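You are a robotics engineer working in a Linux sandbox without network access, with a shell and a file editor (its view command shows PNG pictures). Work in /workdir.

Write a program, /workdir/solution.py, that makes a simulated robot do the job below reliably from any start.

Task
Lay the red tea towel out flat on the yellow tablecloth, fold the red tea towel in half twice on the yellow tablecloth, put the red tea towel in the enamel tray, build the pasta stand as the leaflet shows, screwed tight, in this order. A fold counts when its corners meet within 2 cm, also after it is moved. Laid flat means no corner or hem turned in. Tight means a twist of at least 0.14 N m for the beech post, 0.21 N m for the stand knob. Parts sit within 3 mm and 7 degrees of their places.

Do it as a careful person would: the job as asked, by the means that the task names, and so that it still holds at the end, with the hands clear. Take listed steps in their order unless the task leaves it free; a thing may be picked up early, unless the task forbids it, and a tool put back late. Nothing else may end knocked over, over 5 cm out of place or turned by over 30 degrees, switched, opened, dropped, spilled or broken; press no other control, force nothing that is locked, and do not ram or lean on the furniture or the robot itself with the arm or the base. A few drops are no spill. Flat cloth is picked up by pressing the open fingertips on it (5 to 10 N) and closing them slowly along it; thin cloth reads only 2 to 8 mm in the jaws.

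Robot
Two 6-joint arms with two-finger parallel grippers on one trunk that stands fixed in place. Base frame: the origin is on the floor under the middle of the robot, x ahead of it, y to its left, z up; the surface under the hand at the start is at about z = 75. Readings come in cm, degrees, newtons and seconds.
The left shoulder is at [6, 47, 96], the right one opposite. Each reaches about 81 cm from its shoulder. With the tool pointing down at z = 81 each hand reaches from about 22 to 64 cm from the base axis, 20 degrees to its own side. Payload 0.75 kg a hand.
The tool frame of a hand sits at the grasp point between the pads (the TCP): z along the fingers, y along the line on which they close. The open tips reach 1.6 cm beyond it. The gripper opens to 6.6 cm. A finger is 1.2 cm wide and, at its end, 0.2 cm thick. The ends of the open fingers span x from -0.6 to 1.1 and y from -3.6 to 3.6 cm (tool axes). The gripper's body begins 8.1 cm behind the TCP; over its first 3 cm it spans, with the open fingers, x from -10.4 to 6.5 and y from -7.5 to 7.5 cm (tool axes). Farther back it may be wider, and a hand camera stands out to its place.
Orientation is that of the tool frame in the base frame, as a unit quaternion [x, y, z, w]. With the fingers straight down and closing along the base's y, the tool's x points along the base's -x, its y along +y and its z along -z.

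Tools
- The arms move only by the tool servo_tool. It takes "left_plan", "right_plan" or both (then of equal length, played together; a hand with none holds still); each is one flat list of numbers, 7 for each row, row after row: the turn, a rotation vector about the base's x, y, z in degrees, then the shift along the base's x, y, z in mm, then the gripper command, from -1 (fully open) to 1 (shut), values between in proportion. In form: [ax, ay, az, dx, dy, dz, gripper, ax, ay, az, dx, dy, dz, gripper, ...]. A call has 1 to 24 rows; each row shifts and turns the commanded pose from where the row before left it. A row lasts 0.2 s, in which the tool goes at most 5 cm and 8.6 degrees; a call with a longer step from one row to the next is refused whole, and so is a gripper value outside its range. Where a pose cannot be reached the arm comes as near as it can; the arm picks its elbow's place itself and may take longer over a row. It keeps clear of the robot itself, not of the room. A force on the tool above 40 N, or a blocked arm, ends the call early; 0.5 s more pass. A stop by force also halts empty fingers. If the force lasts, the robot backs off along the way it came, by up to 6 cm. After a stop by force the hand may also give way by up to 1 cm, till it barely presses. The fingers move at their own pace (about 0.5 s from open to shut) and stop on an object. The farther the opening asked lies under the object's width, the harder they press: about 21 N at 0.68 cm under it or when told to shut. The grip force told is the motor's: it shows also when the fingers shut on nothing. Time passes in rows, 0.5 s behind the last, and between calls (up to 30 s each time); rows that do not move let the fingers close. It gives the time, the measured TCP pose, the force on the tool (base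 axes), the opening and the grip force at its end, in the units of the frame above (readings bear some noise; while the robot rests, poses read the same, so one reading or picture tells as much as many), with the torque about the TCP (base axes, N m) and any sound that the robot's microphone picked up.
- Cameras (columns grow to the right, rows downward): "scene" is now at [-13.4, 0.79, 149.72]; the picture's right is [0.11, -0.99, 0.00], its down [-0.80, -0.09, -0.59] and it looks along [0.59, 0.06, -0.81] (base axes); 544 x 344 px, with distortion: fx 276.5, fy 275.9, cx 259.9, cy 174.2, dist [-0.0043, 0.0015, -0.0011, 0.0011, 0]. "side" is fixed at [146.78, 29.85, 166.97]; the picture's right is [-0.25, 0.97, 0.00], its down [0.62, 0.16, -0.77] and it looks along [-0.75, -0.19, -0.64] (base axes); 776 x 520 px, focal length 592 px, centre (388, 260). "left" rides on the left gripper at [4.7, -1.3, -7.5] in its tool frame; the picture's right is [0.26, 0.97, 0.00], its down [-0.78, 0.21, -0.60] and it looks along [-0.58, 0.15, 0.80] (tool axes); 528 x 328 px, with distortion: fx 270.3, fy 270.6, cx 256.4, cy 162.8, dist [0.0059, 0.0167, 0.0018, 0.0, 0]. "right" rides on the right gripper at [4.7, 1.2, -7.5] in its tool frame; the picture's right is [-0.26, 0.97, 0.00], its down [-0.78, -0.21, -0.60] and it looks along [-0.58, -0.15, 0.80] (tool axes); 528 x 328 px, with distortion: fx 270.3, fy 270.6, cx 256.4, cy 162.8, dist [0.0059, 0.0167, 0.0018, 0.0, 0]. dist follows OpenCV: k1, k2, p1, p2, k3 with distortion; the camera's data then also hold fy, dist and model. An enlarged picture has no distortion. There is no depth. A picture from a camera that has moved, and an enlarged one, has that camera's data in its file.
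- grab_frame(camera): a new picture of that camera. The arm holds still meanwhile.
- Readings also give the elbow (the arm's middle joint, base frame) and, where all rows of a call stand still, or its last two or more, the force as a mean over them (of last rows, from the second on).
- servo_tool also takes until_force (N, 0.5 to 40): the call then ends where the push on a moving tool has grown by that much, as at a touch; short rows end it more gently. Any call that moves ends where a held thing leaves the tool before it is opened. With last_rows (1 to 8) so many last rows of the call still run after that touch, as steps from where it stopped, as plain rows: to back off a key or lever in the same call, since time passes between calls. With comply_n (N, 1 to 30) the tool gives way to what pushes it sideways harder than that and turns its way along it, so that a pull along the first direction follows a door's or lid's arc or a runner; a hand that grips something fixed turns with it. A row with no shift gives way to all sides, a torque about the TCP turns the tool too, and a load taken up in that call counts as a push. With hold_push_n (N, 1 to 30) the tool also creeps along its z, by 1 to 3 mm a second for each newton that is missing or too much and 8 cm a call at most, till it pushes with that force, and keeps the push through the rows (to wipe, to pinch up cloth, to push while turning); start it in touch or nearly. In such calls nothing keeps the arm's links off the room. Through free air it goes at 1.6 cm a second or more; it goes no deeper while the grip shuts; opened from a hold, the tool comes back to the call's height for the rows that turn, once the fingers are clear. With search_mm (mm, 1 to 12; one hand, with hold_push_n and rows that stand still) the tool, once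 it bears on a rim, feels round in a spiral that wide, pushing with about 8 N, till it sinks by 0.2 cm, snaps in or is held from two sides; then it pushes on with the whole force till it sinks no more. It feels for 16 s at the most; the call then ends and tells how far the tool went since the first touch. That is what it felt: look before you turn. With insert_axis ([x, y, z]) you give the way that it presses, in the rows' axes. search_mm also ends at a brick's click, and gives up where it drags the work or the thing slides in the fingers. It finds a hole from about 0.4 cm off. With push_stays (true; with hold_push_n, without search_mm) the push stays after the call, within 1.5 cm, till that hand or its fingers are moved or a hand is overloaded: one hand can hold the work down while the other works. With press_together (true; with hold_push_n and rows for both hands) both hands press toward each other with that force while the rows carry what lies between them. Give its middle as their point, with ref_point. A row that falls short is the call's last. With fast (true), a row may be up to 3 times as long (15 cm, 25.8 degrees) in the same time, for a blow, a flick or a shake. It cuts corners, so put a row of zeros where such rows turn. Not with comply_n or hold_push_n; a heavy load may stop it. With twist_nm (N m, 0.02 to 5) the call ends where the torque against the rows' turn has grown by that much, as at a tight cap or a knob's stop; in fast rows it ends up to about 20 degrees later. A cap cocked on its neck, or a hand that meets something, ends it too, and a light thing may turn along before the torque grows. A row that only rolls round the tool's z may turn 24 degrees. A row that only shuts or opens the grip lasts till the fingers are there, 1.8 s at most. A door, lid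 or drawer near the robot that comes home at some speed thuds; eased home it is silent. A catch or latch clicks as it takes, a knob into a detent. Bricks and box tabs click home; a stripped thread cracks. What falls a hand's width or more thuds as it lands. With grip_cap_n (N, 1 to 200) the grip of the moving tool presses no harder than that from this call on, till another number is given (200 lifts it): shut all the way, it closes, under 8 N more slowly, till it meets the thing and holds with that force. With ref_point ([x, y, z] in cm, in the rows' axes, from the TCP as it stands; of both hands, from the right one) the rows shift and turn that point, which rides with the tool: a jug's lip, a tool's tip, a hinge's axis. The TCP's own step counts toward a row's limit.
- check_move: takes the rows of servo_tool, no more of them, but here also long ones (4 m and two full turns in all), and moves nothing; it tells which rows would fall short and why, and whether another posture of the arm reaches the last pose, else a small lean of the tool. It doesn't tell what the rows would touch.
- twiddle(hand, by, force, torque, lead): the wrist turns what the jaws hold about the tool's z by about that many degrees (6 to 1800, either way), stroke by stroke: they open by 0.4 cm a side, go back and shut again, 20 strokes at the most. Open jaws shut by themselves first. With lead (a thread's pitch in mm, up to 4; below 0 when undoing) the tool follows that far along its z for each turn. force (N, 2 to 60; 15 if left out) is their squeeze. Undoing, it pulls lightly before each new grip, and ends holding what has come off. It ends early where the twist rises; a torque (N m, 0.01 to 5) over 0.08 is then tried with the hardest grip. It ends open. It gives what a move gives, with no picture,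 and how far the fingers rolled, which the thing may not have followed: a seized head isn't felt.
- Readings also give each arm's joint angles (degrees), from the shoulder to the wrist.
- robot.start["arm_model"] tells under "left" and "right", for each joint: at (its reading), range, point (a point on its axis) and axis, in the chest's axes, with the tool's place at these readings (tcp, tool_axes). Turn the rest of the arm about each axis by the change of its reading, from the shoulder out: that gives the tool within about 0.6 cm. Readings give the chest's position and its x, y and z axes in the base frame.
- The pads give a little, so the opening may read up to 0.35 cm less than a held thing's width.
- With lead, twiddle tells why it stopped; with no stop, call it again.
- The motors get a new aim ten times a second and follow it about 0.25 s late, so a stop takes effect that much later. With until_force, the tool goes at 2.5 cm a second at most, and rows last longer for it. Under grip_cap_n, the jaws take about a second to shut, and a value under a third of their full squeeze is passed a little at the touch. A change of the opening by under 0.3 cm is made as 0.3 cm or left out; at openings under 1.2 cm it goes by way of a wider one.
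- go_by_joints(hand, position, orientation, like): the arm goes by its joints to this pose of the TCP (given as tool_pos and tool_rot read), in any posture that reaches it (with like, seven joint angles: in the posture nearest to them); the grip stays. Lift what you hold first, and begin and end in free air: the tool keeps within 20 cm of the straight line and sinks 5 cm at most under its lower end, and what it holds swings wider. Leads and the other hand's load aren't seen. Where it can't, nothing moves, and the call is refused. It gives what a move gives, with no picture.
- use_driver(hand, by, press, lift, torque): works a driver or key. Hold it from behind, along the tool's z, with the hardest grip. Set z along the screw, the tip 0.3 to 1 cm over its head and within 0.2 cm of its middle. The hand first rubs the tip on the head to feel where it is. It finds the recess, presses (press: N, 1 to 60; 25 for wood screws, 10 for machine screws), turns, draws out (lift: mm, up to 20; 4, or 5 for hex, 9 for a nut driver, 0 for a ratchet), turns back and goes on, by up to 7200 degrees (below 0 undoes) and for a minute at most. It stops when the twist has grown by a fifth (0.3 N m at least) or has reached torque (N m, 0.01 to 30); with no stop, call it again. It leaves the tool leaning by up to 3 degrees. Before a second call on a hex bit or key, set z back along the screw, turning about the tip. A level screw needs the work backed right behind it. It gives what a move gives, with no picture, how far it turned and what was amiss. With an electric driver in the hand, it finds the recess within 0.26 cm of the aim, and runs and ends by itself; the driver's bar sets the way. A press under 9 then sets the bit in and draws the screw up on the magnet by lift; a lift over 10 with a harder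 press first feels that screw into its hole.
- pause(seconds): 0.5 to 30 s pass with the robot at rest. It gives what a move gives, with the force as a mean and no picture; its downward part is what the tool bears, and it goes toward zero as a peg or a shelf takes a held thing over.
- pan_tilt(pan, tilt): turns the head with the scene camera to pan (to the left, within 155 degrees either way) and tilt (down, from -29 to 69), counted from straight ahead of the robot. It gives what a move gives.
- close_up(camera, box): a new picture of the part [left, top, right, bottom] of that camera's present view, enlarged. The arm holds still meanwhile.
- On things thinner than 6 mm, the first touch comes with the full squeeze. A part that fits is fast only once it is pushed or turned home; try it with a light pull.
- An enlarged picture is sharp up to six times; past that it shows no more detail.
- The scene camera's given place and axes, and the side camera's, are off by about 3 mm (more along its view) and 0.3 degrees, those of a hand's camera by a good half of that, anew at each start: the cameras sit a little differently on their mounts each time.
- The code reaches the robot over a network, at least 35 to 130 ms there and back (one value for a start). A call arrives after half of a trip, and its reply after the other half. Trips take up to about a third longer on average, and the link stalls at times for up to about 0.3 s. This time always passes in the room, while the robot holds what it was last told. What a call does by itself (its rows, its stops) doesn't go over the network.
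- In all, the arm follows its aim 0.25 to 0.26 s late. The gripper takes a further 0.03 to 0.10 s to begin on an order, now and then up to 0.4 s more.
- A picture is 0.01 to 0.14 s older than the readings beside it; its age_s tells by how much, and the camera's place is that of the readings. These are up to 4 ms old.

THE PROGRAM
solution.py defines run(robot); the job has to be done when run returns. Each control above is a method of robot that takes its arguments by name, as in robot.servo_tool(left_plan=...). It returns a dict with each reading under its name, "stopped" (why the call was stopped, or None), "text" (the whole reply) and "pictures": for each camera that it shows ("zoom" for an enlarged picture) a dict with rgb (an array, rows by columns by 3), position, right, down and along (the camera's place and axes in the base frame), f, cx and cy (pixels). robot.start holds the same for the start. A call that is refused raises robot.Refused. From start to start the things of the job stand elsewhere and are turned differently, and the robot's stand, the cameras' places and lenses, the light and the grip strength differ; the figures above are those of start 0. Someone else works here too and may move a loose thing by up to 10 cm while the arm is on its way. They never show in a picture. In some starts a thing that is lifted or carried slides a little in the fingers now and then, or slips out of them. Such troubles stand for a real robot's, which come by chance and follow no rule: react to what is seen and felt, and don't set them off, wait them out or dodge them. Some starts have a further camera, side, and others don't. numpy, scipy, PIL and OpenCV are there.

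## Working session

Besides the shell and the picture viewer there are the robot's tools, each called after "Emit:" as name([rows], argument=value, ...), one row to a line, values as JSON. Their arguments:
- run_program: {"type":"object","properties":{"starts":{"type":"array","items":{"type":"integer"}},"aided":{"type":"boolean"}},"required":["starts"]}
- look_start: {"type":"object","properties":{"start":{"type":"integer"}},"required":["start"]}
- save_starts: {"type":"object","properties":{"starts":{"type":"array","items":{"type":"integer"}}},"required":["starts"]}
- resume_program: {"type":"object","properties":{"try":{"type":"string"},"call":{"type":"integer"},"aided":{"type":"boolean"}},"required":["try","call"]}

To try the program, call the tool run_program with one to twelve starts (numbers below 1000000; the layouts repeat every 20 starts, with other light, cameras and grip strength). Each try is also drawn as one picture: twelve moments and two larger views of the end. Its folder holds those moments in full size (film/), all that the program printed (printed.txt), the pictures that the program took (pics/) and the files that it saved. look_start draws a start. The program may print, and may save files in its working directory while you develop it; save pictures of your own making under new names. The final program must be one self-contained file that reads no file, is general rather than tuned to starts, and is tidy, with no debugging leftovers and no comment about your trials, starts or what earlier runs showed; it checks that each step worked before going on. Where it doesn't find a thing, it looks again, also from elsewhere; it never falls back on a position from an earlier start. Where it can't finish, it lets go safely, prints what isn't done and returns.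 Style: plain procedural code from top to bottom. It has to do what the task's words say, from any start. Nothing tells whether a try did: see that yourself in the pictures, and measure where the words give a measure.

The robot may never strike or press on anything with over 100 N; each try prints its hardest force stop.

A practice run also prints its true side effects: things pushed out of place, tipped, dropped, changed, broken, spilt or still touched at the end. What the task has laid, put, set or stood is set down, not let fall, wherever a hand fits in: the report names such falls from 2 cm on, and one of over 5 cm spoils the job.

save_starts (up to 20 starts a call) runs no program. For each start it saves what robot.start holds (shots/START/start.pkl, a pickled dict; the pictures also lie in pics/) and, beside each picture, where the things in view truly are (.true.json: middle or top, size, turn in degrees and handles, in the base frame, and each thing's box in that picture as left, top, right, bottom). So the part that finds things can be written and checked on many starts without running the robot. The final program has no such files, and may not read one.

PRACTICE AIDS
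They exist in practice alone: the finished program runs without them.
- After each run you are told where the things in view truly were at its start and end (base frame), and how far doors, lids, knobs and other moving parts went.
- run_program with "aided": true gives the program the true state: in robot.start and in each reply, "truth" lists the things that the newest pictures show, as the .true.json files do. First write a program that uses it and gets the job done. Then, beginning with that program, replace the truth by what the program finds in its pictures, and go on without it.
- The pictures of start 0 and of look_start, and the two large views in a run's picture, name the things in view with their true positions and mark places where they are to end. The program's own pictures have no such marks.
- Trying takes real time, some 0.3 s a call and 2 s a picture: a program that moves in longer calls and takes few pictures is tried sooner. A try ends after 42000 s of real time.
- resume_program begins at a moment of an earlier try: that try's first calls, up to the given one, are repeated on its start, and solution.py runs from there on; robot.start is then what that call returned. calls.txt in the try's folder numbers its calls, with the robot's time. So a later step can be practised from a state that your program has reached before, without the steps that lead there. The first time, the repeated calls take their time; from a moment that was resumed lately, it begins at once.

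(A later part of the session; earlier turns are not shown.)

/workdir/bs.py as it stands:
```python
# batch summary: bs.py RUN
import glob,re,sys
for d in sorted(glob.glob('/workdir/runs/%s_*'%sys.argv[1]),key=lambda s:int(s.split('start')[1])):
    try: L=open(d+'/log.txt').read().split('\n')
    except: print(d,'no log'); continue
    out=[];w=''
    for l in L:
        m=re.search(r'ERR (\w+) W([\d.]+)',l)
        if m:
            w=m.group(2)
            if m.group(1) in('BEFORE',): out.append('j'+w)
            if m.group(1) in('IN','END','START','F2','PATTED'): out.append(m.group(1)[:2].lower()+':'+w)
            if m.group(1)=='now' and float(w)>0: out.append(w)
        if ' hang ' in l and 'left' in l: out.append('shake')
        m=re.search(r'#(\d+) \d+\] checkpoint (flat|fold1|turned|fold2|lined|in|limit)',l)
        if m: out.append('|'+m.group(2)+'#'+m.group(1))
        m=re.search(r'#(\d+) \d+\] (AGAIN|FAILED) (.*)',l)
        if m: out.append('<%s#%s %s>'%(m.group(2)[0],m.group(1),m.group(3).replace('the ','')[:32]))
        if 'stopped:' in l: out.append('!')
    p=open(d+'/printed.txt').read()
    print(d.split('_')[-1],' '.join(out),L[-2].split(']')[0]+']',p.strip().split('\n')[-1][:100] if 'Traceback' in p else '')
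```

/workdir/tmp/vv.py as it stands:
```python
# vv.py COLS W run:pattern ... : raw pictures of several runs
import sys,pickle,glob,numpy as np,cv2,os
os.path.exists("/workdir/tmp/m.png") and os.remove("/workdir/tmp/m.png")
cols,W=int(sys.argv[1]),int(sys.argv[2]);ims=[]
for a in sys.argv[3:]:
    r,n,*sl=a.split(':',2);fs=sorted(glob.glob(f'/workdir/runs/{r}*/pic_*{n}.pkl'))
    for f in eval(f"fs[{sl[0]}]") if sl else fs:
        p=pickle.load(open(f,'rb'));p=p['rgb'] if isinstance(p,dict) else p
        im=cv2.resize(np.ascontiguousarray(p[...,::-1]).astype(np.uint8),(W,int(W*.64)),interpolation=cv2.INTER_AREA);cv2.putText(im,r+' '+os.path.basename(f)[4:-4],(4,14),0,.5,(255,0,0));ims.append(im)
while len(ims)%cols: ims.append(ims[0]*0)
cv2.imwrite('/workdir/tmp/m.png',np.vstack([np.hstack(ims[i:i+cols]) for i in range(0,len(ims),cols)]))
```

Emit:
run_program(starts=[80,81,84,22,25,29,43,46,47,68,64,60], aided=true)

```text
start 80: the program ran to its end; ended at 496 s after 282 calls; force stops 0; side effects: towel tray was pushed out of place; picture: runs/147_start80/film.png
truly, at the start (base frame, cm): red tea towel middle [46.5, 27.4, 76.0], its own corners [[29.7, 34.5, 75.1], [28.4, 21.3, 75.1], [63.8, 21.8, 75.1], [61.5, 36.3, 75.1]], 51% lying open; yellow tablecloth top [58.6, 16.1, 75.0], turned -90.0 degrees; towel tray top [39.6, 48.6, 75.4], turned -75.0 degrees; marble foot middle [50.1, 3.1, 77.6], turned -90.0 degrees; walnut hub middle [34.6, 5.1, 77.0], turned -90.0 degrees; brass washer middle [49.1, -12.9, 76.9], turned -90.0 degrees; drying rod middle [36.1, -2.4, 77.1], turned -90.0 degrees; drying rod middle [36.1, -6.2, 77.1], turned -90.0 degrees; drying rod middle [36.1, -10.0, 77.1], turned -90.0 degrees; drying rod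 middle [36.1, -13.8, 77.1], turned -90.0 degrees; drying rod middle [36.1, -17.6, 77.1], turned -90.0 degrees; drying rod middle [36.1, -21.4, 77.1], turned -90.0 degrees; drying rod middle [36.1, -25.2, 77.1], turned -90.0 degrees; drying rod middle [36.1, -29.0, 77.1], turned -90.0 degrees; beech post middle [55.6, -17.8, 77.7], turned 0.0 degrees; stand knob middle [49.1, -20.9, 77.4], turned -90.0 degrees
truly, at the end (base frame, cm): red tea towel middle [32.1, 22.7, 75.5], its own corners [[27.1, 32.3, 76.3], [26.4, 31.6, 75.1], [26.6, 31.6, 75.3], [25.1, 31.6, 75.4]], 27% lying open; yellow tablecloth top [58.6, 16.1, 75.0], turned -90.0 degrees; towel tray top [46.4, 59.5, 75.4], turned -89.0 degrees; marble foot middle [50.1, 3.1, 77.6], turned -90.0 degrees; walnut hub middle [34.6, 5.1, 77.0], turned -90.0 degrees; brass washer middle [49.1, -12.9, 76.9], turned -90.0 degrees; drying rod middle [36.1, -2.4, 77.1], turned -90.0 degrees; drying rod middle [36.1, -6.2, 77.1], turned -90.0 degrees; drying rod middle [36.1, -10.0, 77.1], turned -90.0 degrees; drying rod middle [36.1, -13.8, 77.1], turned -90.0 degrees; drying rod middle [36.1, -17.6, 77.1], turned -90.0 degrees; drying rod middle [36.1, -21.4, 77.1], turned -90.0 degrees; drying rod middle [36.1, -25.2, 77.1], turned -90.0 degrees; drying rod middle [36.1, -29.0, 77.1], turned -90.0 degrees; beech post middle [55.6, -17.8, 77.7], turned 0.0 degrees; stand knob middle [49.1, -20.9, 77.4], turned -90.0 degrees
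Trying again: the towel does not lie flat.
Trying again: the towel does not lie evenly.
Gave up laying the towel flat, folding it twice and putting it in the tray, because the towel does not lie evenly.
Not done: laying the towel flat, folding it twice and putting it in the tray.

start 81: the program ran to its end; ended at 286 s after 162 calls; force stops 0; side effects: towel tray was pushed out of place; picture: runs/147_start81/film.png
truly, at the start (base frame, cm): red tea towel middle [44.4, 25.1, 75.9], its own corners [[26.8, 29.2, 75.1], [27.8, 15.8, 75.1], [62.3, 22.8, 75.1], [57.6, 36.5, 75.1]], 52% lying open; yellow tablecloth top [58.6, 16.1, 75.0], turned -90.0 degrees; towel tray top [38.9, 52.2, 75.4], turned -88.0 degrees; marble foot middle [50.1, 3.1, 77.6], turned -90.0 degrees; walnut hub middle [34.6, 5.1, 77.0], turned -90.0 degrees; brass washer middle [49.1, -12.9, 76.9], turned -90.0 degrees; drying rod middle [36.1, -2.4, 77.1], turned -90.0 degrees; drying rod middle [36.1, -6.2, 77.1], turned -90.0 degrees; drying rod middle [36.1, -10.0, 77.1], turned -90.0 degrees; drying rod middle [36.1, -13.8, 77.1], turned -90.0 degrees; drying rod middle [36.1, -17.6, 77.1], turned -90.0 degrees; drying rod middle [36.1, -21.4, 77.1], turned -90.0 degrees; drying rod middle [36.1, -25.2, 77.1], turned -90.0 degrees; drying rod middle [36.1, -29.0, 77.1], turned -90.0 degrees; beech post middle [55.6, -17.8, 77.7], turned 0.0 degrees; stand knob middle [49.1, -20.9, 77.4], turned -90.0 degrees
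truly, at the end (base frame, cm): red tea towel middle [27.8, 26.9, 71.5], its own corners [[20.6, 42.5, 59.5], [21.5, 15.6, 58.6], [42.5, 12.3, 75.1], [43.6, 39.9, 75.1]], 63% lying open; yellow tablecloth top [58.6, 16.1, 75.0], turned -90.0 degrees; towel tray top [46.0, 59.6, 75.4], turned -90.0 degrees; marble foot middle [50.1, 3.1, 77.6], turned -90.0 degrees; walnut hub middle [34.6, 5.1, 77.0], turned -90.0 degrees; brass washer middle [49.1, -12.9, 76.9], turned -90.0 degrees; drying rod middle [36.1, -2.4, 77.1], turned -90.0 degrees; drying rod middle [36.1, -6.2, 77.1], turned -90.0 degrees; drying rod middle [36.1, -10.0, 77.1], turned -90.0 degrees; drying rod middle [36.1, -13.8, 77.1], turned -90.0 degrees; drying rod middle [36.1, -17.6, 77.1], turned -90.0 degrees; drying rod middle [36.1, -21.4, 77.1], turned -90.0 degrees; drying rod middle [36.1, -25.2, 77.1], turned -90.0 degrees; drying rod middle [36.1, -29.0, 77.1], turned -90.0 degrees; beech post middle [55.6, -17.8, 77.7], turned 0.0 degrees; stand knob middle [49.1, -20.9, 77.4], turned -90.0 degrees
Trying again: the towel does not lie flat.
Trying again: the right arm does not reach [40.0, 12.0, 77.0].
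Gave up laying the towel flat, folding it twice and putting it in the tray, because the towel does not lie evenly.
Not done: laying the towel flat, folding it twice and putting it in the tray.

start 84: the program ran to its end; ended at 525 s after 297 calls; force stops 0; side effects: towel tray was pushed out of place; picture: runs/147_start84/film.png
truly, at the start (base frame, cm): red tea towel middle [41.8, 24.1, 75.9], its own corners [[25.4, 31.3, 75.1], [23.8, 18.0, 75.1], [59.0, 18.5, 75.1], [56.8, 32.9, 75.1]], 52% lying open; yellow tablecloth top [58.6, 16.1, 75.0], turned -90.0 degrees; towel tray top [40.9, 46.1, 75.4], turned -87.0 degrees; marble foot middle [50.1, 3.1, 77.6], turned -90.0 degrees; walnut hub middle [34.6, 5.1, 77.0], turned -90.0 degrees; brass washer middle [49.1, -12.9, 76.9], turned -90.0 degrees; drying rod middle [36.1, -2.4, 77.1], turned -90.0 degrees; drying rod middle [36.1, -6.2, 77.1], turned -90.0 degrees; drying rod middle [36.1, -10.0, 77.1], turned -90.0 degrees; drying rod middle [36.1, -13.8, 77.1], turned -90.0 degrees; drying rod middle [36.1, -17.6, 77.1], turned -90.0 degrees; drying rod middle [36.1, -21.4, 77.1], turned -90.0 degrees; drying rod middle [36.1, -25.2, 77.1], turned -90.0 degrees; drying rod middle [36.1, -29.0, 77.1], turned -90.0 degrees; beech post middle [55.6, -17.8, 77.7], turned 0.0 degrees; stand knob middle [49.1, -20.9, 77.4], turned -90.0 degrees
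truly, at the end (base frame, cm): red tea towel middle [31.9, 22.7, 75.6], its own corners [[41.9, 25.7, 75.1], [25.3, 32.1, 75.1], [25.7, 32.3, 75.3], [22.7, 30.3, 75.1]], 29% lying open; yellow tablecloth top [58.6, 16.1, 75.0], turned -90.0 degrees; towel tray top [46.5, 59.1, 75.4], turned -90.0 degrees; marble foot middle [50.1, 3.1, 77.6], turned -90.0 degrees; walnut hub middle [34.6, 5.1, 77.0], turned -90.0 degrees; brass washer middle [49.1, -12.9, 76.9], turned -90.0 degrees; drying rod middle [36.1, -2.4, 77.1], turned -90.0 degrees; drying rod middle [36.1, -6.2, 77.1], turned -90.0 degrees; drying rod middle [36.1, -10.0, 77.1], turned -90.0 degrees; drying rod middle [36.1, -13.8, 77.1], turned -90.0 degrees; drying rod middle [36.1, -17.6, 77.1], turned -90.0 degrees; drying rod middle [36.1, -21.4, 77.1], turned -90.0 degrees; drying rod middle [36.1, -25.2, 77.1], turned -90.0 degrees; drying rod middle [36.1, -29.0, 77.1], turned -90.0 degrees; beech post middle [55.6, -17.8, 77.7], turned 0.0 degrees; stand knob middle [49.1, -20.9, 77.4], turned -90.0 degrees
Trying again: the towel does not lie flat.
Trying again: the towel does not lie evenly.
Gave up laying the towel flat, folding it twice and putting it in the tray, because the towel does not lie evenly.
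Not done: laying the towel flat, folding it twice and putting it in the tray.

start 22: the program ran to its end; ended at 732 s after 398 calls; force stops 0; side effects: towel tray was pushed out of place; picture: runs/147_start22/film.png
truly, at the start (base frame, cm): red tea towel middle [39.4, 23.3, 76.2], its own corners [[22.1, 29.7, 75.1], [22.0, 16.5, 75.1], [56.8, 18.7, 75.1], [54.0, 33.0, 75.1]], 48% lying open; yellow tablecloth top [58.6, 16.1, 75.0], turned -90.0 degrees; towel tray top [41.1, 51.1, 75.4], turned -90.0 degrees; marble foot middle [50.1, 3.1, 77.6], turned -90.0 degrees; walnut hub middle [34.6, 5.1, 77.0], turned -90.0 degrees; brass washer middle [49.1, -12.9, 76.9], turned -90.0 degrees; drying rod middle [36.1, -2.4, 77.1], turned -90.0 degrees; drying rod middle [36.1, -6.2, 77.1], turned -90.0 degrees; drying rod middle [36.1, -10.0, 77.1], turned -90.0 degrees; drying rod middle [36.1, -13.8, 77.1], turned -90.0 degrees; drying rod middle [36.1, -17.6, 77.1], turned -90.0 degrees; drying rod middle [36.1, -21.4, 77.1], turned -90.0 degrees; drying rod middle [36.1, -25.2, 77.1], turned -90.0 degrees; drying rod middle [36.1, -29.0, 77.1], turned -90.0 degrees; beech post middle [55.6, -17.8, 77.7], turned 0.0 degrees; stand knob middle [49.1, -20.9, 77.4], turned -90.0 degrees
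truly, at the end (base frame, cm): red tea towel middle [48.9, 24.4, 76.6], its own corners [[60.6, 27.3, 75.7], [41.6, 32.7, 78.4], [42.0, 33.3, 77.3], [41.1, 30.7, 81.1]], 29% lying open; yellow tablecloth top [58.6, 16.1, 75.0], turned -90.0 degrees; towel tray top [51.3, 26.0, 75.4], turned 1.0 degrees; marble foot middle [50.1, 3.1, 77.6], turned -90.0 degrees; walnut hub middle [34.6, 5.1, 77.0], turned -90.0 degrees; brass washer middle [49.1, -12.9, 76.9], turned -90.0 degrees; drying rod middle [36.1, -2.4, 77.1], turned -90.0 degrees; drying rod middle [36.1, -6.2, 77.1], turned -90.0 degrees; drying rod middle [36.1, -10.0, 77.1], turned -90.0 degrees; drying rod middle [36.1, -13.8, 77.1], turned -90.0 degrees; drying rod middle [36.1, -17.6, 77.1], turned -90.0 degrees; drying rod middle [36.1, -21.4, 77.1], turned -90.0 degrees; drying rod middle [36.1, -25.2, 77.1], turned -90.0 degrees; drying rod middle [36.1, -29.0, 77.1], turned -90.0 degrees; beech post middle [55.6, -17.8, 77.7], turned 0.0 degrees; stand knob middle [49.1, -20.9, 77.4], turned -90.0 degrees
Trying again: the towel does not lie flat.
Trying again: the towel does not lie flat.
Trying again: the left arm does not reach [60.0, 26.0, 80.0].
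Gave up laying the towel flat, folding it twice and putting it in the tray, because the left arm does not reach [60.0, 26.0, 80.0].
Not done: laying the towel flat, folding it twice and putting it in the tray.

start 25: the program ran to its end; ended at 554 s after 311 calls; force stops 0; side effects: towel tray was pushed out of place; picture: runs/147_start25/film.png
truly, at the start (base frame, cm): red tea towel middle [47.1, 25.1, 76.2], its own corners [[30.8, 33.2, 75.1], [29.1, 20.2, 75.1], [63.6, 18.9, 75.1], [62.8, 33.1, 75.1]], 48% lying open; yellow tablecloth top [58.6, 16.1, 75.0], turned -90.0 degrees; towel tray top [40.5, 48.4, 75.4], turned -86.0 degrees; marble foot middle [50.1, 3.1, 77.6], turned -90.0 degrees; walnut hub middle [34.6, 5.1, 77.0], turned -90.0 degrees; brass washer middle [49.1, -12.9, 76.9], turned -90.0 degrees; drying rod middle [36.1, -2.4, 77.1], turned -90.0 degrees; drying rod middle [36.1, -6.2, 77.1], turned -90.0 degrees; drying rod middle [36.1, -10.0, 77.1], turned -90.0 degrees; drying rod middle [36.1, -13.8, 77.1], turned -90.0 degrees; drying rod middle [36.1, -17.6, 77.1], turned -90.0 degrees; drying rod middle [36.1, -21.4, 77.1], turned -90.0 degrees; drying rod middle [36.1, -25.2, 77.1], turned -90.0 degrees; drying rod middle [36.1, -29.0, 77.1], turned -90.0 degrees; beech post middle [55.6, -17.8, 77.7], turned 0.0 degrees; stand knob middle [49.1, -20.9, 77.4], turned -90.0 degrees
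truly, at the end (base frame, cm): red tea towel middle [32.1, 23.0, 75.6], its own corners [[41.6, 27.3, 75.2], [24.7, 32.1, 75.1], [28.0, 33.4, 75.4], [21.0, 28.8, 76.0]], 30% lying open; yellow tablecloth top [58.6, 16.1, 75.0], turned -90.0 degrees; towel tray top [46.1, 60.0, 75.4], turned -90.0 degrees; marble foot middle [50.1, 3.1, 77.6], turned -90.0 degrees; walnut hub middle [34.6, 5.1, 77.0], turned -90.0 degrees; brass washer middle [49.1, -12.9, 76.9], turned -90.0 degrees; drying rod middle [36.1, -2.4, 77.1], turned -90.0 degrees; drying rod middle [36.1, -6.2, 77.1], turned -90.0 degrees; drying rod middle [36.1, -10.0, 77.1], turned -90.0 degrees; drying rod middle [36.1, -13.8, 77.1], turned -90.0 degrees; drying rod middle [36.1, -17.6, 77.1], turned -90.0 degrees; drying rod middle [36.1, -21.4, 77.1], turned -90.0 degrees; drying rod middle [36.1, -25.2, 77.1], turned -90.0 degrees; drying rod middle [36.1, -29.0, 77.1], turned -90.0 degrees; beech post middle [55.6, -17.8, 77.7], turned 0.0 degrees; stand knob middle [49.1, -20.9, 77.4], turned -90.0 degrees
Trying again: the towel does not lie flat.
Trying again: the towel does not lie evenly.
Gave up laying the towel flat, folding it twice and putting it in the tray, because the towel does not lie evenly.
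Not done: laying the towel flat, folding it twice and putting it in the tray.

start 29: the program ran to its end; ended at 704 s after 396 calls; force stops 0; side effects: towel tray was pushed out of place; pasta towel is still touched; picture: runs/147_start29/film.png
truly, at the start (base frame, cm): red tea towel middle [40.1, 26.7, 76.1], its own corners [[22.6, 31.7, 75.1], [22.9, 18.9, 75.1], [57.8, 23.1, 75.1], [54.2, 37.1, 75.1]], 49% lying open; yellow tablecloth top [58.6, 16.1, 75.0], turned -90.0 degrees; towel tray top [38.7, 49.9, 75.4], turned -98.0 degrees; marble foot middle [50.1, 3.1, 77.6], turned -90.0 degrees; walnut hub middle [34.6, 5.1, 77.0], turned -90.0 degrees; brass washer middle [49.1, -12.9, 76.9], turned -90.0 degrees; drying rod middle [36.1, -2.4, 77.1], turned -90.0 degrees; drying rod middle [36.1, -6.2, 77.1], turned -90.0 degrees; drying rod middle [36.1, -10.0, 77.1], turned -90.0 degrees; drying rod middle [36.1, -13.8, 77.1], turned -90.0 degrees; drying rod middle [36.1, -17.6, 77.1], turned -90.0 degrees; drying rod middle [36.1, -21.4, 77.1], turned -90.0 degrees; drying rod middle [36.1, -25.2, 77.1], turned -90.0 degrees; drying rod middle [36.1, -29.0, 77.1], turned -90.0 degrees; beech post middle [55.6, -17.8, 77.7], turned 0.0 degrees; stand knob middle [49.1, -20.9, 77.4], turned -90.0 degrees
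truly, at the end (base frame, cm): red tea towel middle [51.8, 28.7, 76.1], its own corners [[44.9, 37.2, 79.3], [46.0, 37.2, 75.5], [45.9, 37.2, 75.7], [43.8, 36.8, 75.8]], 27% lying open; yellow tablecloth top [58.6, 16.1, 75.0], turned -90.0 degrees; towel tray top [52.9, 26.7, 75.4], turned 1.0 degrees; marble foot middle [50.1, 3.1, 77.6], turned -90.0 degrees; walnut hub middle [34.6, 5.1, 77.0], turned -90.0 degrees; brass washer middle [49.1, -12.9, 76.9], turned -90.0 degrees; drying rod middle [36.1, -2.4, 77.1], turned -90.0 degrees; drying rod middle [36.1, -6.2, 77.1], turned -90.0 degrees; drying rod middle [36.1, -10.0, 77.1], turned -90.0 degrees; drying rod middle [36.1, -13.8, 77.1], turned -90.0 degrees; drying rod middle [36.1, -17.6, 77.1], turned -90.0 degrees; drying rod middle [36.1, -21.4, 77.1], turned -90.0 degrees; drying rod middle [36.1, -25.2, 77.1], turned -90.0 degrees; drying rod middle [36.1, -29.0, 77.1], turned -90.0 degrees; beech post middle [55.6, -17.8, 77.7], turned 0.0 degrees; stand knob middle [49.1, -20.9, 77.4], turned -90.0 degrees
Trying again: the towel does not lie flat.
Trying again: the towel does not lie flat.
The folded towel is in the tray and the pasta stand is built.

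start 43: the program ran to its end; ended at 503 s after 284 calls; force stops 0; side effects: towel tray was pushed out of place; picture: runs/147_start43/film.png
truly, at the start (base frame, cm): red tea towel middle [46.3, 26.5, 75.9], its own corners [[29.9, 33.9, 75.1], [28.1, 20.8, 75.1], [63.4, 20.1, 75.1], [61.7, 34.9, 75.1]], 51% lying open; yellow tablecloth top [58.6, 16.1, 75.0], turned -90.0 degrees; towel tray top [41.3, 52.3, 75.4], turned -93.0 degrees; marble foot middle [50.1, 3.1, 77.6], turned -90.0 degrees; walnut hub middle [34.6, 5.1, 77.0], turned -90.0 degrees; brass washer middle [49.1, -12.9, 76.9], turned -90.0 degrees; drying rod middle [36.1, -2.4, 77.1], turned -90.0 degrees; drying rod middle [36.1, -6.2, 77.1], turned -90.0 degrees; drying rod middle [36.1, -10.0, 77.1], turned -90.0 degrees; drying rod middle [36.1, -13.8, 77.1], turned -90.0 degrees; drying rod middle [36.1, -17.6, 77.1], turned -90.0 degrees; drying rod middle [36.1, -21.4, 77.1], turned -90.0 degrees; drying rod middle [36.1, -25.2, 77.1], turned -90.0 degrees; drying rod middle [36.1, -29.0, 77.1], turned -90.0 degrees; beech post middle [55.6, -17.8, 77.7], turned 0.0 degrees; stand knob middle [49.1, -20.9, 77.4], turned -90.0 degrees
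truly, at the end (base frame, cm): red tea towel middle [32.9, 22.4, 75.6], its own corners [[43.2, 26.4, 75.1], [25.7, 31.5, 75.1], [26.5, 31.5, 75.5], [23.5, 30.5, 75.2]], 29% lying open; yellow tablecloth top [58.6, 16.1, 75.0], turned -90.0 degrees; towel tray top [45.9, 59.2, 75.4], turned -91.0 degrees; marble foot middle [50.1, 3.1, 77.6], turned -90.0 degrees; walnut hub middle [34.6, 5.1, 77.0], turned -90.0 degrees; brass washer middle [49.1, -12.9, 76.9], turned -90.0 degrees; drying rod middle [36.1, -2.4, 77.1], turned -90.0 degrees; drying rod middle [36.1, -6.2, 77.1], turned -90.0 degrees; drying rod middle [36.1, -10.0, 77.1], turned -90.0 degrees; drying rod middle [36.1, -13.8, 77.1], turned -90.0 degrees; drying rod middle [36.1, -17.6, 77.1], turned -90.0 degrees; drying rod middle [36.1, -21.4, 77.1], turned -90.0 degrees; drying rod middle [36.1, -25.2, 77.1], turned -90.0 degrees; drying rod middle [36.1, -29.0, 77.1], turned -90.0 degrees; beech post middle [55.6, -17.8, 77.7], turned 0.0 degrees; stand knob middle [49.1, -20.9, 77.4], turned -90.0 degrees
Trying again: the towel does not lie evenly.
Gave up laying the towel flat, folding it twice and putting it in the tray, because the towel does not lie evenly.
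Not done: laying the towel flat, folding it twice and putting it in the tray.

start 46: the program ran to its end; ended at 580 s after 329 calls; force stops 0; side effects: towel tray was pushed out of place; picture: runs/147_start46/film.png
truly, at the start (base frame, cm): red tea towel middle [46.7, 21.2, 75.9], its own corners [[29.3, 26.4, 75.1], [29.5, 12.9, 75.1], [64.4, 17.7, 75.1], [60.4, 31.8, 75.1]], 51% lying open; yellow tablecloth top [58.6, 11.1, 75.0], turned -90.0 degrees; towel tray top [41.5, 43.1, 75.4], turned -89.0 degrees; marble foot middle [50.1, -1.9, 77.6], turned -90.0 degrees; walnut hub middle [34.6, 0.1, 77.0], turned -90.0 degrees; brass washer middle [49.1, -17.9, 76.9], turned -90.0 degrees; drying rod middle [36.1, -7.4, 77.1], turned -90.0 degrees; drying rod middle [36.1, -11.2, 77.1], turned -90.0 degrees; drying rod middle [36.1, -15.0, 77.1], turned -90.0 degrees; drying rod middle [36.1, -18.8, 77.1], turned -90.0 degrees; drying rod middle [36.1, -22.6, 77.1], turned -90.0 degrees; drying rod middle [36.1, -26.4, 77.1], turned -90.0 degrees; drying rod middle [36.1, -30.2, 77.1], turned -90.0 degrees; drying rod middle [36.1, -34.0, 77.1], turned -90.0 degrees; beech post middle [55.6, -22.8, 77.7], turned 0.0 degrees; stand knob middle [49.1, -25.9, 77.4], turned -90.0 degrees
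truly, at the end (base frame, cm): red tea towel middle [54.3, 21.6, 76.1], its own corners [[50.1, 32.6, 76.3], [48.4, 30.7, 75.5], [50.4, 31.0, 75.6], [49.1, 31.4, 76.0]], 26% lying open; yellow tablecloth top [58.6, 11.1, 75.0], turned -90.0 degrees; towel tray top [54.0, 21.3, 75.4], turned 2.0 degrees; marble foot middle [50.1, -1.9, 77.6], turned -90.0 degrees; walnut hub middle [34.6, 0.1, 77.0], turned -90.0 degrees; brass washer middle [49.1, -17.9, 76.9], turned -90.0 degrees; drying rod middle [36.1, -7.5, 77.1], turned -90.0 degrees; drying rod middle [36.1, -11.3, 77.1], turned -90.0 degrees; drying rod middle [36.1, -15.1, 77.1], turned -90.0 degrees; drying rod middle [36.1, -18.9, 77.1], turned -90.0 degrees; drying rod middle [36.1, -22.7, 77.1], turned -90.0 degrees; drying rod middle [36.1, -26.5, 77.1], turned -90.0 degrees; drying rod middle [36.1, -30.3, 77.1], turned -90.0 degrees; drying rod middle [36.1, -34.1, 77.1], turned -90.0 degrees; beech post middle [55.6, -22.8, 77.7], turned 0.0 degrees; stand knob middle [49.1, -25.9, 77.4], turned -90.0 degrees
Trying again: the towel does not lie flat.
The folded towel is in the tray and the pasta stand is built.

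start 47: the program ran to its end; ended at 645 s after 368 calls; force stops 0; side effects: towel tray was pushed out of place; picture: runs/147_start47/film.png
truly, at the start (base frame, cm): red tea towel middle [41.6, 25.1, 76.1], its own corners [[24.3, 31.3, 75.1], [24.4, 18.0, 75.1], [59.0, 21.0, 75.1], [56.0, 35.0, 75.1]], 49% lying open; yellow tablecloth top [58.6, 16.1, 75.0], turned -90.0 degrees; towel tray top [40.8, 50.9, 75.4], turned -93.0 degrees; marble foot middle [50.1, 3.1, 77.6], turned -90.0 degrees; walnut hub middle [34.6, 5.1, 77.0], turned -90.0 degrees; brass washer middle [49.1, -12.9, 76.9], turned -90.0 degrees; drying rod middle [36.1, -2.4, 77.1], turned -90.0 degrees; drying rod middle [36.1, -6.2, 77.1], turned -90.0 degrees; drying rod middle [36.1, -10.0, 77.1], turned -90.0 degrees; drying rod middle [36.1, -13.8, 77.1], turned -90.0 degrees; drying rod middle [36.1, -17.6, 77.1], turned -90.0 degrees; drying rod middle [36.1, -21.4, 77.1], turned -90.0 degrees; drying rod middle [36.1, -25.2, 77.1], turned -90.0 degrees; drying rod middle [36.1, -29.0, 77.1], turned -90.0 degrees; beech post middle [55.6, -17.8, 77.7], turned 0.0 degrees; stand knob middle [49.1, -20.9, 77.4], turned -90.0 degrees
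truly, at the end (base frame, cm): red tea towel middle [33.1, 22.7, 75.6], its own corners [[43.4, 26.8, 75.1], [26.5, 32.3, 75.1], [28.4, 32.6, 75.3], [24.9, 31.7, 75.8]], 29% lying open; yellow tablecloth top [58.6, 16.1, 75.0], turned -90.0 degrees; towel tray top [53.7, 26.4, 75.4], turned 1.0 degrees; marble foot middle [50.1, 3.1, 77.6], turned -90.0 degrees; walnut hub middle [34.6, 5.1, 77.0], turned -90.0 degrees; brass washer middle [49.1, -12.9, 76.9], turned -90.0 degrees; drying rod middle [36.1, -2.4, 77.1], turned -90.0 degrees; drying rod middle [36.1, -6.2, 77.1], turned -90.0 degrees; drying rod middle [36.1, -10.0, 77.1], turned -90.0 degrees; drying rod middle [36.1, -13.8, 77.1], turned -90.0 degrees; drying rod middle [36.1, -17.6, 77.1], turned -90.0 degrees; drying rod middle [36.1, -21.4, 77.1], turned -90.0 degrees; drying rod middle [36.1, -25.2, 77.1], turned -90.0 degrees; drying rod middle [36.1, -29.0, 77.1], turned -90.0 degrees; beech post middle [55.6, -17.8, 77.7], turned 0.0 degrees; stand knob middle [49.1, -20.9, 77.4], turned -90.0 degrees
Trying again: the towel does not lie flat.
Trying again: the towel is not where both hands reach it.
Trying again: the tray is not to be seen.
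Gave up laying the towel flat, folding it twice and putting it in the tray, because the tray is not to be seen.
Not done: laying the towel flat, folding it twice and putting it in the tray.

start 68: the program ran to its end; ended at 592 s after 326 calls; force stops 0; side effects: towel tray was pushed out of place; picture: runs/147_start68/film.png
truly, at the start (base frame, cm): red tea towel middle [41.6, 25.3, 75.9], its own corners [[24.1, 30.5, 75.1], [24.5, 17.0, 75.1], [59.3, 22.1, 75.1], [55.5, 35.9, 75.1]], 52% lying open; yellow tablecloth top [58.6, 16.1, 75.0], turned -90.0 degrees; towel tray top [39.6, 52.8, 75.4], turned -81.0 degrees; marble foot middle [50.1, 3.1, 77.6], turned -90.0 degrees; walnut hub middle [34.6, 5.1, 77.0], turned -90.0 degrees; brass washer middle [49.1, -12.9, 76.9], turned -90.0 degrees; drying rod middle [36.1, -2.4, 77.1], turned -90.0 degrees; drying rod middle [36.1, -6.2, 77.1], turned -90.0 degrees; drying rod middle [36.1, -10.0, 77.1], turned -90.0 degrees; drying rod middle [36.1, -13.8, 77.1], turned -90.0 degrees; drying rod middle [36.1, -17.6, 77.1], turned -90.0 degrees; drying rod middle [36.1, -21.4, 77.1], turned -90.0 degrees; drying rod middle [36.1, -25.2, 77.1], turned -90.0 degrees; drying rod middle [36.1, -29.0, 77.1], turned -90.0 degrees; beech post middle [55.6, -17.8, 77.7], turned 0.0 degrees; stand knob middle [49.1, -20.9, 77.4], turned -90.0 degrees
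truly, at the end (base frame, cm): red tea towel middle [52.0, 27.0, 75.9], its own corners [[45.3, 36.5, 76.5], [44.7, 35.0, 75.5], [45.0, 34.8, 75.9], [43.7, 34.6, 75.6]], 27% lying open; yellow tablecloth top [58.6, 16.1, 75.0], turned -90.0 degrees; towel tray top [52.9, 26.6, 75.4], turned 2.0 degrees; marble foot middle [50.1, 3.1, 77.6], turned -90.0 degrees; walnut hub middle [34.6, 5.1, 77.0], turned -90.0 degrees; brass washer middle [49.1, -12.9, 76.9], turned -90.0 degrees; drying rod middle [36.1, -2.4, 77.1], turned -90.0 degrees; drying rod middle [36.1, -6.2, 77.1], turned -90.0 degrees; drying rod middle [36.1, -10.0, 77.1], turned -90.0 degrees; drying rod middle [36.1, -13.8, 77.1], turned -90.0 degrees; drying rod middle [36.1, -17.6, 77.1], turned -90.0 degrees; drying rod middle [36.1, -21.4, 77.1], turned -90.0 degrees; drying rod middle [36.1, -25.2, 77.1], turned -90.0 degrees; drying rod middle [36.1, -29.0, 77.1], turned -90.0 degrees; beech post middle [55.6, -17.8, 77.7], turned 0.0 degrees; stand knob middle [49.1, -20.9, 77.4], turned -90.0 degrees
The folded towel is in the tray and the pasta stand is built.

start 64: the program ran to its end; ended at 621 s after 346 calls; force stops 0; side effects: towel tray was pushed out of place; picture: runs/147_start64/film.png
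truly, at the start (base frame, cm): red tea towel middle [41.8, 24.1, 75.9], its own corners [[25.4, 31.3, 75.1], [23.8, 18.0, 75.1], [59.0, 18.5, 75.1], [56.8, 32.9, 75.1]], 52% lying open; yellow tablecloth top [58.6, 16.1, 75.0], turned -90.0 degrees; towel tray top [40.9, 46.1, 75.4], turned -87.0 degrees; marble foot middle [50.1, 3.1, 77.6], turned -90.0 degrees; walnut hub middle [34.6, 5.1, 77.0], turned -90.0 degrees; brass washer middle [49.1, -12.9, 76.9], turned -90.0 degrees; drying rod middle [36.1, -2.4, 77.1], turned -90.0 degrees; drying rod middle [36.1, -6.2, 77.1], turned -90.0 degrees; drying rod middle [36.1, -10.0, 77.1], turned -90.0 degrees; drying rod middle [36.1, -13.8, 77.1], turned -90.0 degrees; drying rod middle [36.1, -17.6, 77.1], turned -90.0 degrees; drying rod middle [36.1, -21.4, 77.1], turned -90.0 degrees; drying rod middle [36.1, -25.2, 77.1], turned -90.0 degrees; drying rod middle [36.1, -29.0, 77.1], turned -90.0 degrees; beech post middle [55.6, -17.8, 77.7], turned 0.0 degrees; stand knob middle [49.1, -20.9, 77.4], turned -90.0 degrees
truly, at the end (base frame, cm): red tea towel middle [53.0, 27.3, 75.9], its own corners [[45.8, 37.0, 76.1], [46.9, 35.7, 75.5], [47.1, 35.3, 75.7], [44.7, 35.8, 75.6]], 28% lying open; yellow tablecloth top [58.6, 16.1, 75.0], turned -90.0 degrees; towel tray top [53.4, 26.6, 75.4], turned 2.0 degrees; marble foot middle [50.1, 3.1, 77.6], turned -90.0 degrees; walnut hub middle [34.6, 5.1, 77.0], turned -90.0 degrees; brass washer middle [49.1, -12.9, 76.9], turned -90.0 degrees; drying rod middle [36.1, -2.4, 77.1], turned -90.0 degrees; drying rod middle [36.1, -6.2, 77.1], turned -90.0 degrees; drying rod middle [36.1, -10.0, 77.1], turned -90.0 degrees; drying rod middle [36.1, -13.8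, 77.1], turned -90.0 degrees; drying rod middle [36.1, -17.6, 77.1], turned -90.0 degrees; drying rod middle [36.1, -21.4, 77.1], turned -90.0 degrees; drying rod middle [36.1, -25.2, 77.1], turned -90.0 degrees; drying rod middle [36.1, -29.0, 77.1], turned -90.0 degrees; beech post middle [55.6, -17.8, 77.7], turned 0.0 degrees; stand knob middle [49.1, -20.9, 77.4], turned -90.0 degrees
Trying again: the towel does not lie flat.
The folded towel is in the tray and the pasta stand is built.

start 60: the program ran to its end; ended at 572 s after 314 calls; force stops 0; side effects: towel tray was pushed out of place; picture: runs/147_start60/film.png
truly, at the start (base frame, cm): red tea towel middle [46.5, 27.4, 76.0], its own corners [[29.7, 34.5, 75.1], [28.4, 21.3, 75.1], [63.8, 21.8, 75.1], [61.5, 36.3, 75.1]], 51% lying open; yellow tablecloth top [58.6, 16.1, 75.0], turned -90.0 degrees; towel tray top [39.6, 48.6, 75.4], turned -75.0 degrees; marble foot middle [50.1, 3.1, 77.6], turned -90.0 degrees; walnut hub middle [34.6, 5.1, 77.0], turned -90.0 degrees; brass washer middle [49.1, -12.9, 76.9], turned -90.0 degrees; drying rod middle [36.1, -2.4, 77.1], turned -90.0 degrees; drying rod middle [36.1, -6.2, 77.1], turned -90.0 degrees; drying rod middle [36.1, -10.0, 77.1], turned -90.0 degrees; drying rod middle [36.1, -13.8, 77.1], turned -90.0 degrees; drying rod middle [36.1, -17.6, 77.1], turned -90.0 degrees; drying rod middle [36.1, -21.4, 77.1], turned -90.0 degrees; drying rod middle [36.1, -25.2, 77.1], turned -90.0 degrees; drying rod middle [36.1, -29.0, 77.1], turned -90.0 degrees; beech post middle [55.6, -17.8, 77.7], turned 0.0 degrees; stand knob middle [49.1, -20.9, 77.4], turned -90.0 degrees
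truly, at the end (base frame, cm): red tea towel middle [52.2, 25.3, 75.8], its own corners [[45.8, 35.4, 76.2], [44.7, 33.3, 75.6], [44.8, 33.0, 75.8], [44.4, 33.6, 75.9]], 28% lying open; yellow tablecloth top [58.6, 16.1, 75.0], turned -90.0 degrees; towel tray top [52.8, 26.4, 75.4], turned 2.0 degrees; marble foot middle [50.1, 3.1, 77.6], turned -90.0 degrees; walnut hub middle [34.0, 5.3, 77.0], turned -89.0 degrees; brass washer middle [49.1, -12.9, 76.9], turned -90.0 degrees; drying rod middle [36.1, -2.4, 77.1], turned -90.0 degrees; drying rod middle [36.1, -6.2, 77.1], turned -90.0 degrees; drying rod middle [36.1, -10.0, 77.1], turned -90.0 degrees; drying rod middle [36.1, -13.8, 77.1], turned -90.0 degrees; drying rod middle [36.1, -17.6, 77.1], turned -90.0 degrees; drying rod middle [36.1, -21.4, 77.1], turned -90.0 degrees; drying rod middle [36.1, -25.2, 77.1], turned -90.0 degrees; drying rod middle [36.1, -29.0, 77.1], turned -90.0 degrees; beech post middle [55.6, -17.8, 77.7], turned 0.0 degrees; stand knob middle [49.1, -20.9, 77.4], turned -90.0 degrees
The folded towel is in the tray and the pasta stand is built.
```

```bash
cd /workdir; python3 bs.py 147 | sed -e 's/ <A#[0-9]* towel does not lie flat>//g' -e 's/shake/S/g' | cut -c1-230; python3 tmp/ga.py 147 | grep '| 23'
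```

```text
start22 S S S |flat#180 |fold1#234 1.5 pa:0.7 pa:0.7 |turned#259 0.7 |fold2#332 f2:4.0 pa:4.0 4.0 |lined#358 st:4.0 in:4.7 |in#378 pa:4.7 <A#386 left arm does not reach [60.0, 2> pa:4.7 <F#394 left arm does not reach [60.0, 2> [72
start25 ! S S |flat#131 |fold1#202 2.7 pa:2.6 pa:2.6 |turned#227 2.6 |fold2#290 f2:8.4 pa:8.4 8.4 <A#306 towel does not lie evenly> 8.4 <F#307 towel does not lie evenly> [547#307 941] 
start29 S S S |flat#171 |fold1#234 0.8 pa:0.6 pa:0.5 |turned#259 0.5 |fold2#324 f2:2.0 pa:2.0 2.0 |lined#350 st:2.0 in:2.6 |in#369 pa:2.6 j2.6 pa:3.8 en:3.8 [704#396 1215] 
start43 S |flat#97 |fold1#164 1.7 pa:1.3 pa:1.0 |turned#189 1.0 |fold2#263 f2:3.2 pa:3.2 3.2 <A#279 towel does not lie evenly> 3.2 <F#280 towel does not lie evenly> [496#280 825] 
start46 S ! S |flat#135 |fold1#188 1.7 pa:1.2 pa:1.2 |turned#213 1.2 |fold2#274 f2:2.5 pa:2.1 2.1 |lined#300 st:2.1 in:2.7 |in#319 pa:2.7 en:2.7 [580#329 1030] 
start47 S <A#147 towel is not where both hands re> S |flat#182 |fold1#239 1.4 pa:0.7 pa:0.7 |turned#264 0.7 |fold2#329 f2:3.6 pa:3.6 3.6 |lined#355 <A#359 tray is not to be seen> <F#364 tray is not to be seen> [638#364 1055] 
start60 S |flat#97 |fold1#151 1.5 pa:1.0 pa:1.0 |turned#176 1.0 |fold2#243 f2:2.4 pa:2.4 2.4 |lined#269 st:2.4 in:3.0 |in#289 pa:3.1 j3.1 pa:2.6 en:2.6 [572#314 944] 
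start64 S S |flat#144 |fold1#198 1.4 pa:0.7 pa:0.7 |turned#223 0.7 |fold2#273 f2:2.7 pa:2.4 2.4 |lined#299 st:2.4 in:2.7 |in#319 pa:2.7 j2.7 pa:2.5 en:2.5 [621#346 1007] 
start68 S |flat#101 |fold1#161 1.7 pa:0.9 pa:1.0 |turned#186 1.0 |fold2#254 f2:3.1 pa:2.9 2.8 |lined#280 st:2.8 in:3.0 |in#299 pa:3.0 j2.9 pa:2.6 en:2.6 [592#326 1005] 
start80 S S |flat#130 |fold1#184 1.2 pa:0.9 pa:0.9 |turned#209 0.9 |fold2#261 f2:2.6 pa:2.3 2.3 <A#277 towel does not lie evenly> 2.3 <F#278 towel does not lie evenly> [488#278 831] 
start81 S S |flat#134 <A#156 right arm does not reach [40.0, > <F#158 towel does not lie evenly> [278#158 434] 
start84 S ! S |flat#145 |fold1#196 2.8 pa:0.8 pa:0.8 |turned#221 0.8 |fold2#276 f2:3.6 pa:3.6 3.6 <A#292 towel does not lie evenly> 3.6 <F#293 towel does not lie evenly> [517#293 880] 
147s22 L: at 2.1 went 2.7 o 1.19 1.13 | R: at 1.9 went 2.4 o 1.25 1.18 | 23 [-0.5 -1.2]->[-1.2 -1.1 0.3] 01 [1.5 0.5] held [5.55 1.9 ]
147s25 L: at 2.3 went 2.5 o 1.15 1.10 | R: at 2.0 went 2.7 o 0.46 0.41 | 23 [ 0.7 -2.2]->[-1.3 -1.2 -0.5] 01 [3.4 1.5] held [6.22 2.03]
147s29 L: at 2.2 went 2.6 o 0.54 0.32 | R: at 1.8 went 2.5 o 0.53 0.39 | 23 [-0.3 -0.8]->[0.2 0.5 0.3] 01 [ 0. -0.4] held [5.63 5.67]
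147s43 L: at 2.0 went 2.8 o 1.19 1.18 | R: at 1.4 went 2.7 o 0.76 0.62 | 23 [-0.6 -0.3]->[ 0. -0.7 -0.1] 01 [ 0.8 -0.3] held [6.91 1.85]
147s46 L: at 1.9 went 2.9 o 0.68 0.38 | R: at 1.3 went 2.7 o 0.88 0.88 | 23 [-0.5 -1. ]->[ 0.3 -1.5 0.5] 01 [-0.2 0. ] held [5.22 3.7 ]
147s47 L: at 1.8 went 3.0 o 1.17 1.12 | R: at 1.4 went 2.7 o 0.44 0.42 | 23 [-0.6 -0.7]->[-0.3 -0.7 0.9] 01 [1.9 0.6] held [5.04 1.97]
147s60 L: at 1.8 went 2.2 o 0.85 0.68 | R: at 1.2 went 2.1 o 0.92 0.92 | 23 [-0.6 -0.8]->[ 0.4 -1.5 0.9] 01 [ 0.1 -0.5] held [4.49 3.8 ]
147s64 L: at 1.7 went 2.4 o 0.32 0.32 | R: at 1.4 went 2.1 o 1.12 1.08 | 23 [-0.5 -0.3]->[-0.9 -0.6 2.9] 01 [ 0.2 -0.6] held [3.96 4.25]
147s68 L: at 1.4 went 2.4 o 0.53 0.29 | R: at 1.1 went 2.0 o 1.06 1.04 | 23 [-1.1 -0.5]->[-1. -0.9 3.3] 01 [ 0. -0.2] held [6.03 4.2 ]
147s80 L: at 2.1 went 2.0 o 0.90 0.37 | R: at 1.5 went 2.2 o 1.05 1.02 | 23 [-0.4 -0.1]->[-1. -1. 3.8] 01 [ 0.1 -0.1] held [3.54 4.07]
147s84 L: at 1.8 went 2.4 o 1.10 1.08 | R: at 1.7 went 2.3 o 1.12 1.12 | 23 [-0.7 -0.8]->[-1. -1.1 3. ] 01 [0.4 0.2] held [6.67 2.13] 
```

```bash
cd /workdir && python3 tmp/vv.py 6 310 147_start80:left:0:3 147_start84:left:0:3 147_start25:left:0:3 147_start29:left:0:3 147_start43:left:0:3 147_start46:left:0:3 147_start68:left:0:3 147_start64:left:0:3
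```

```text
(no output)
```

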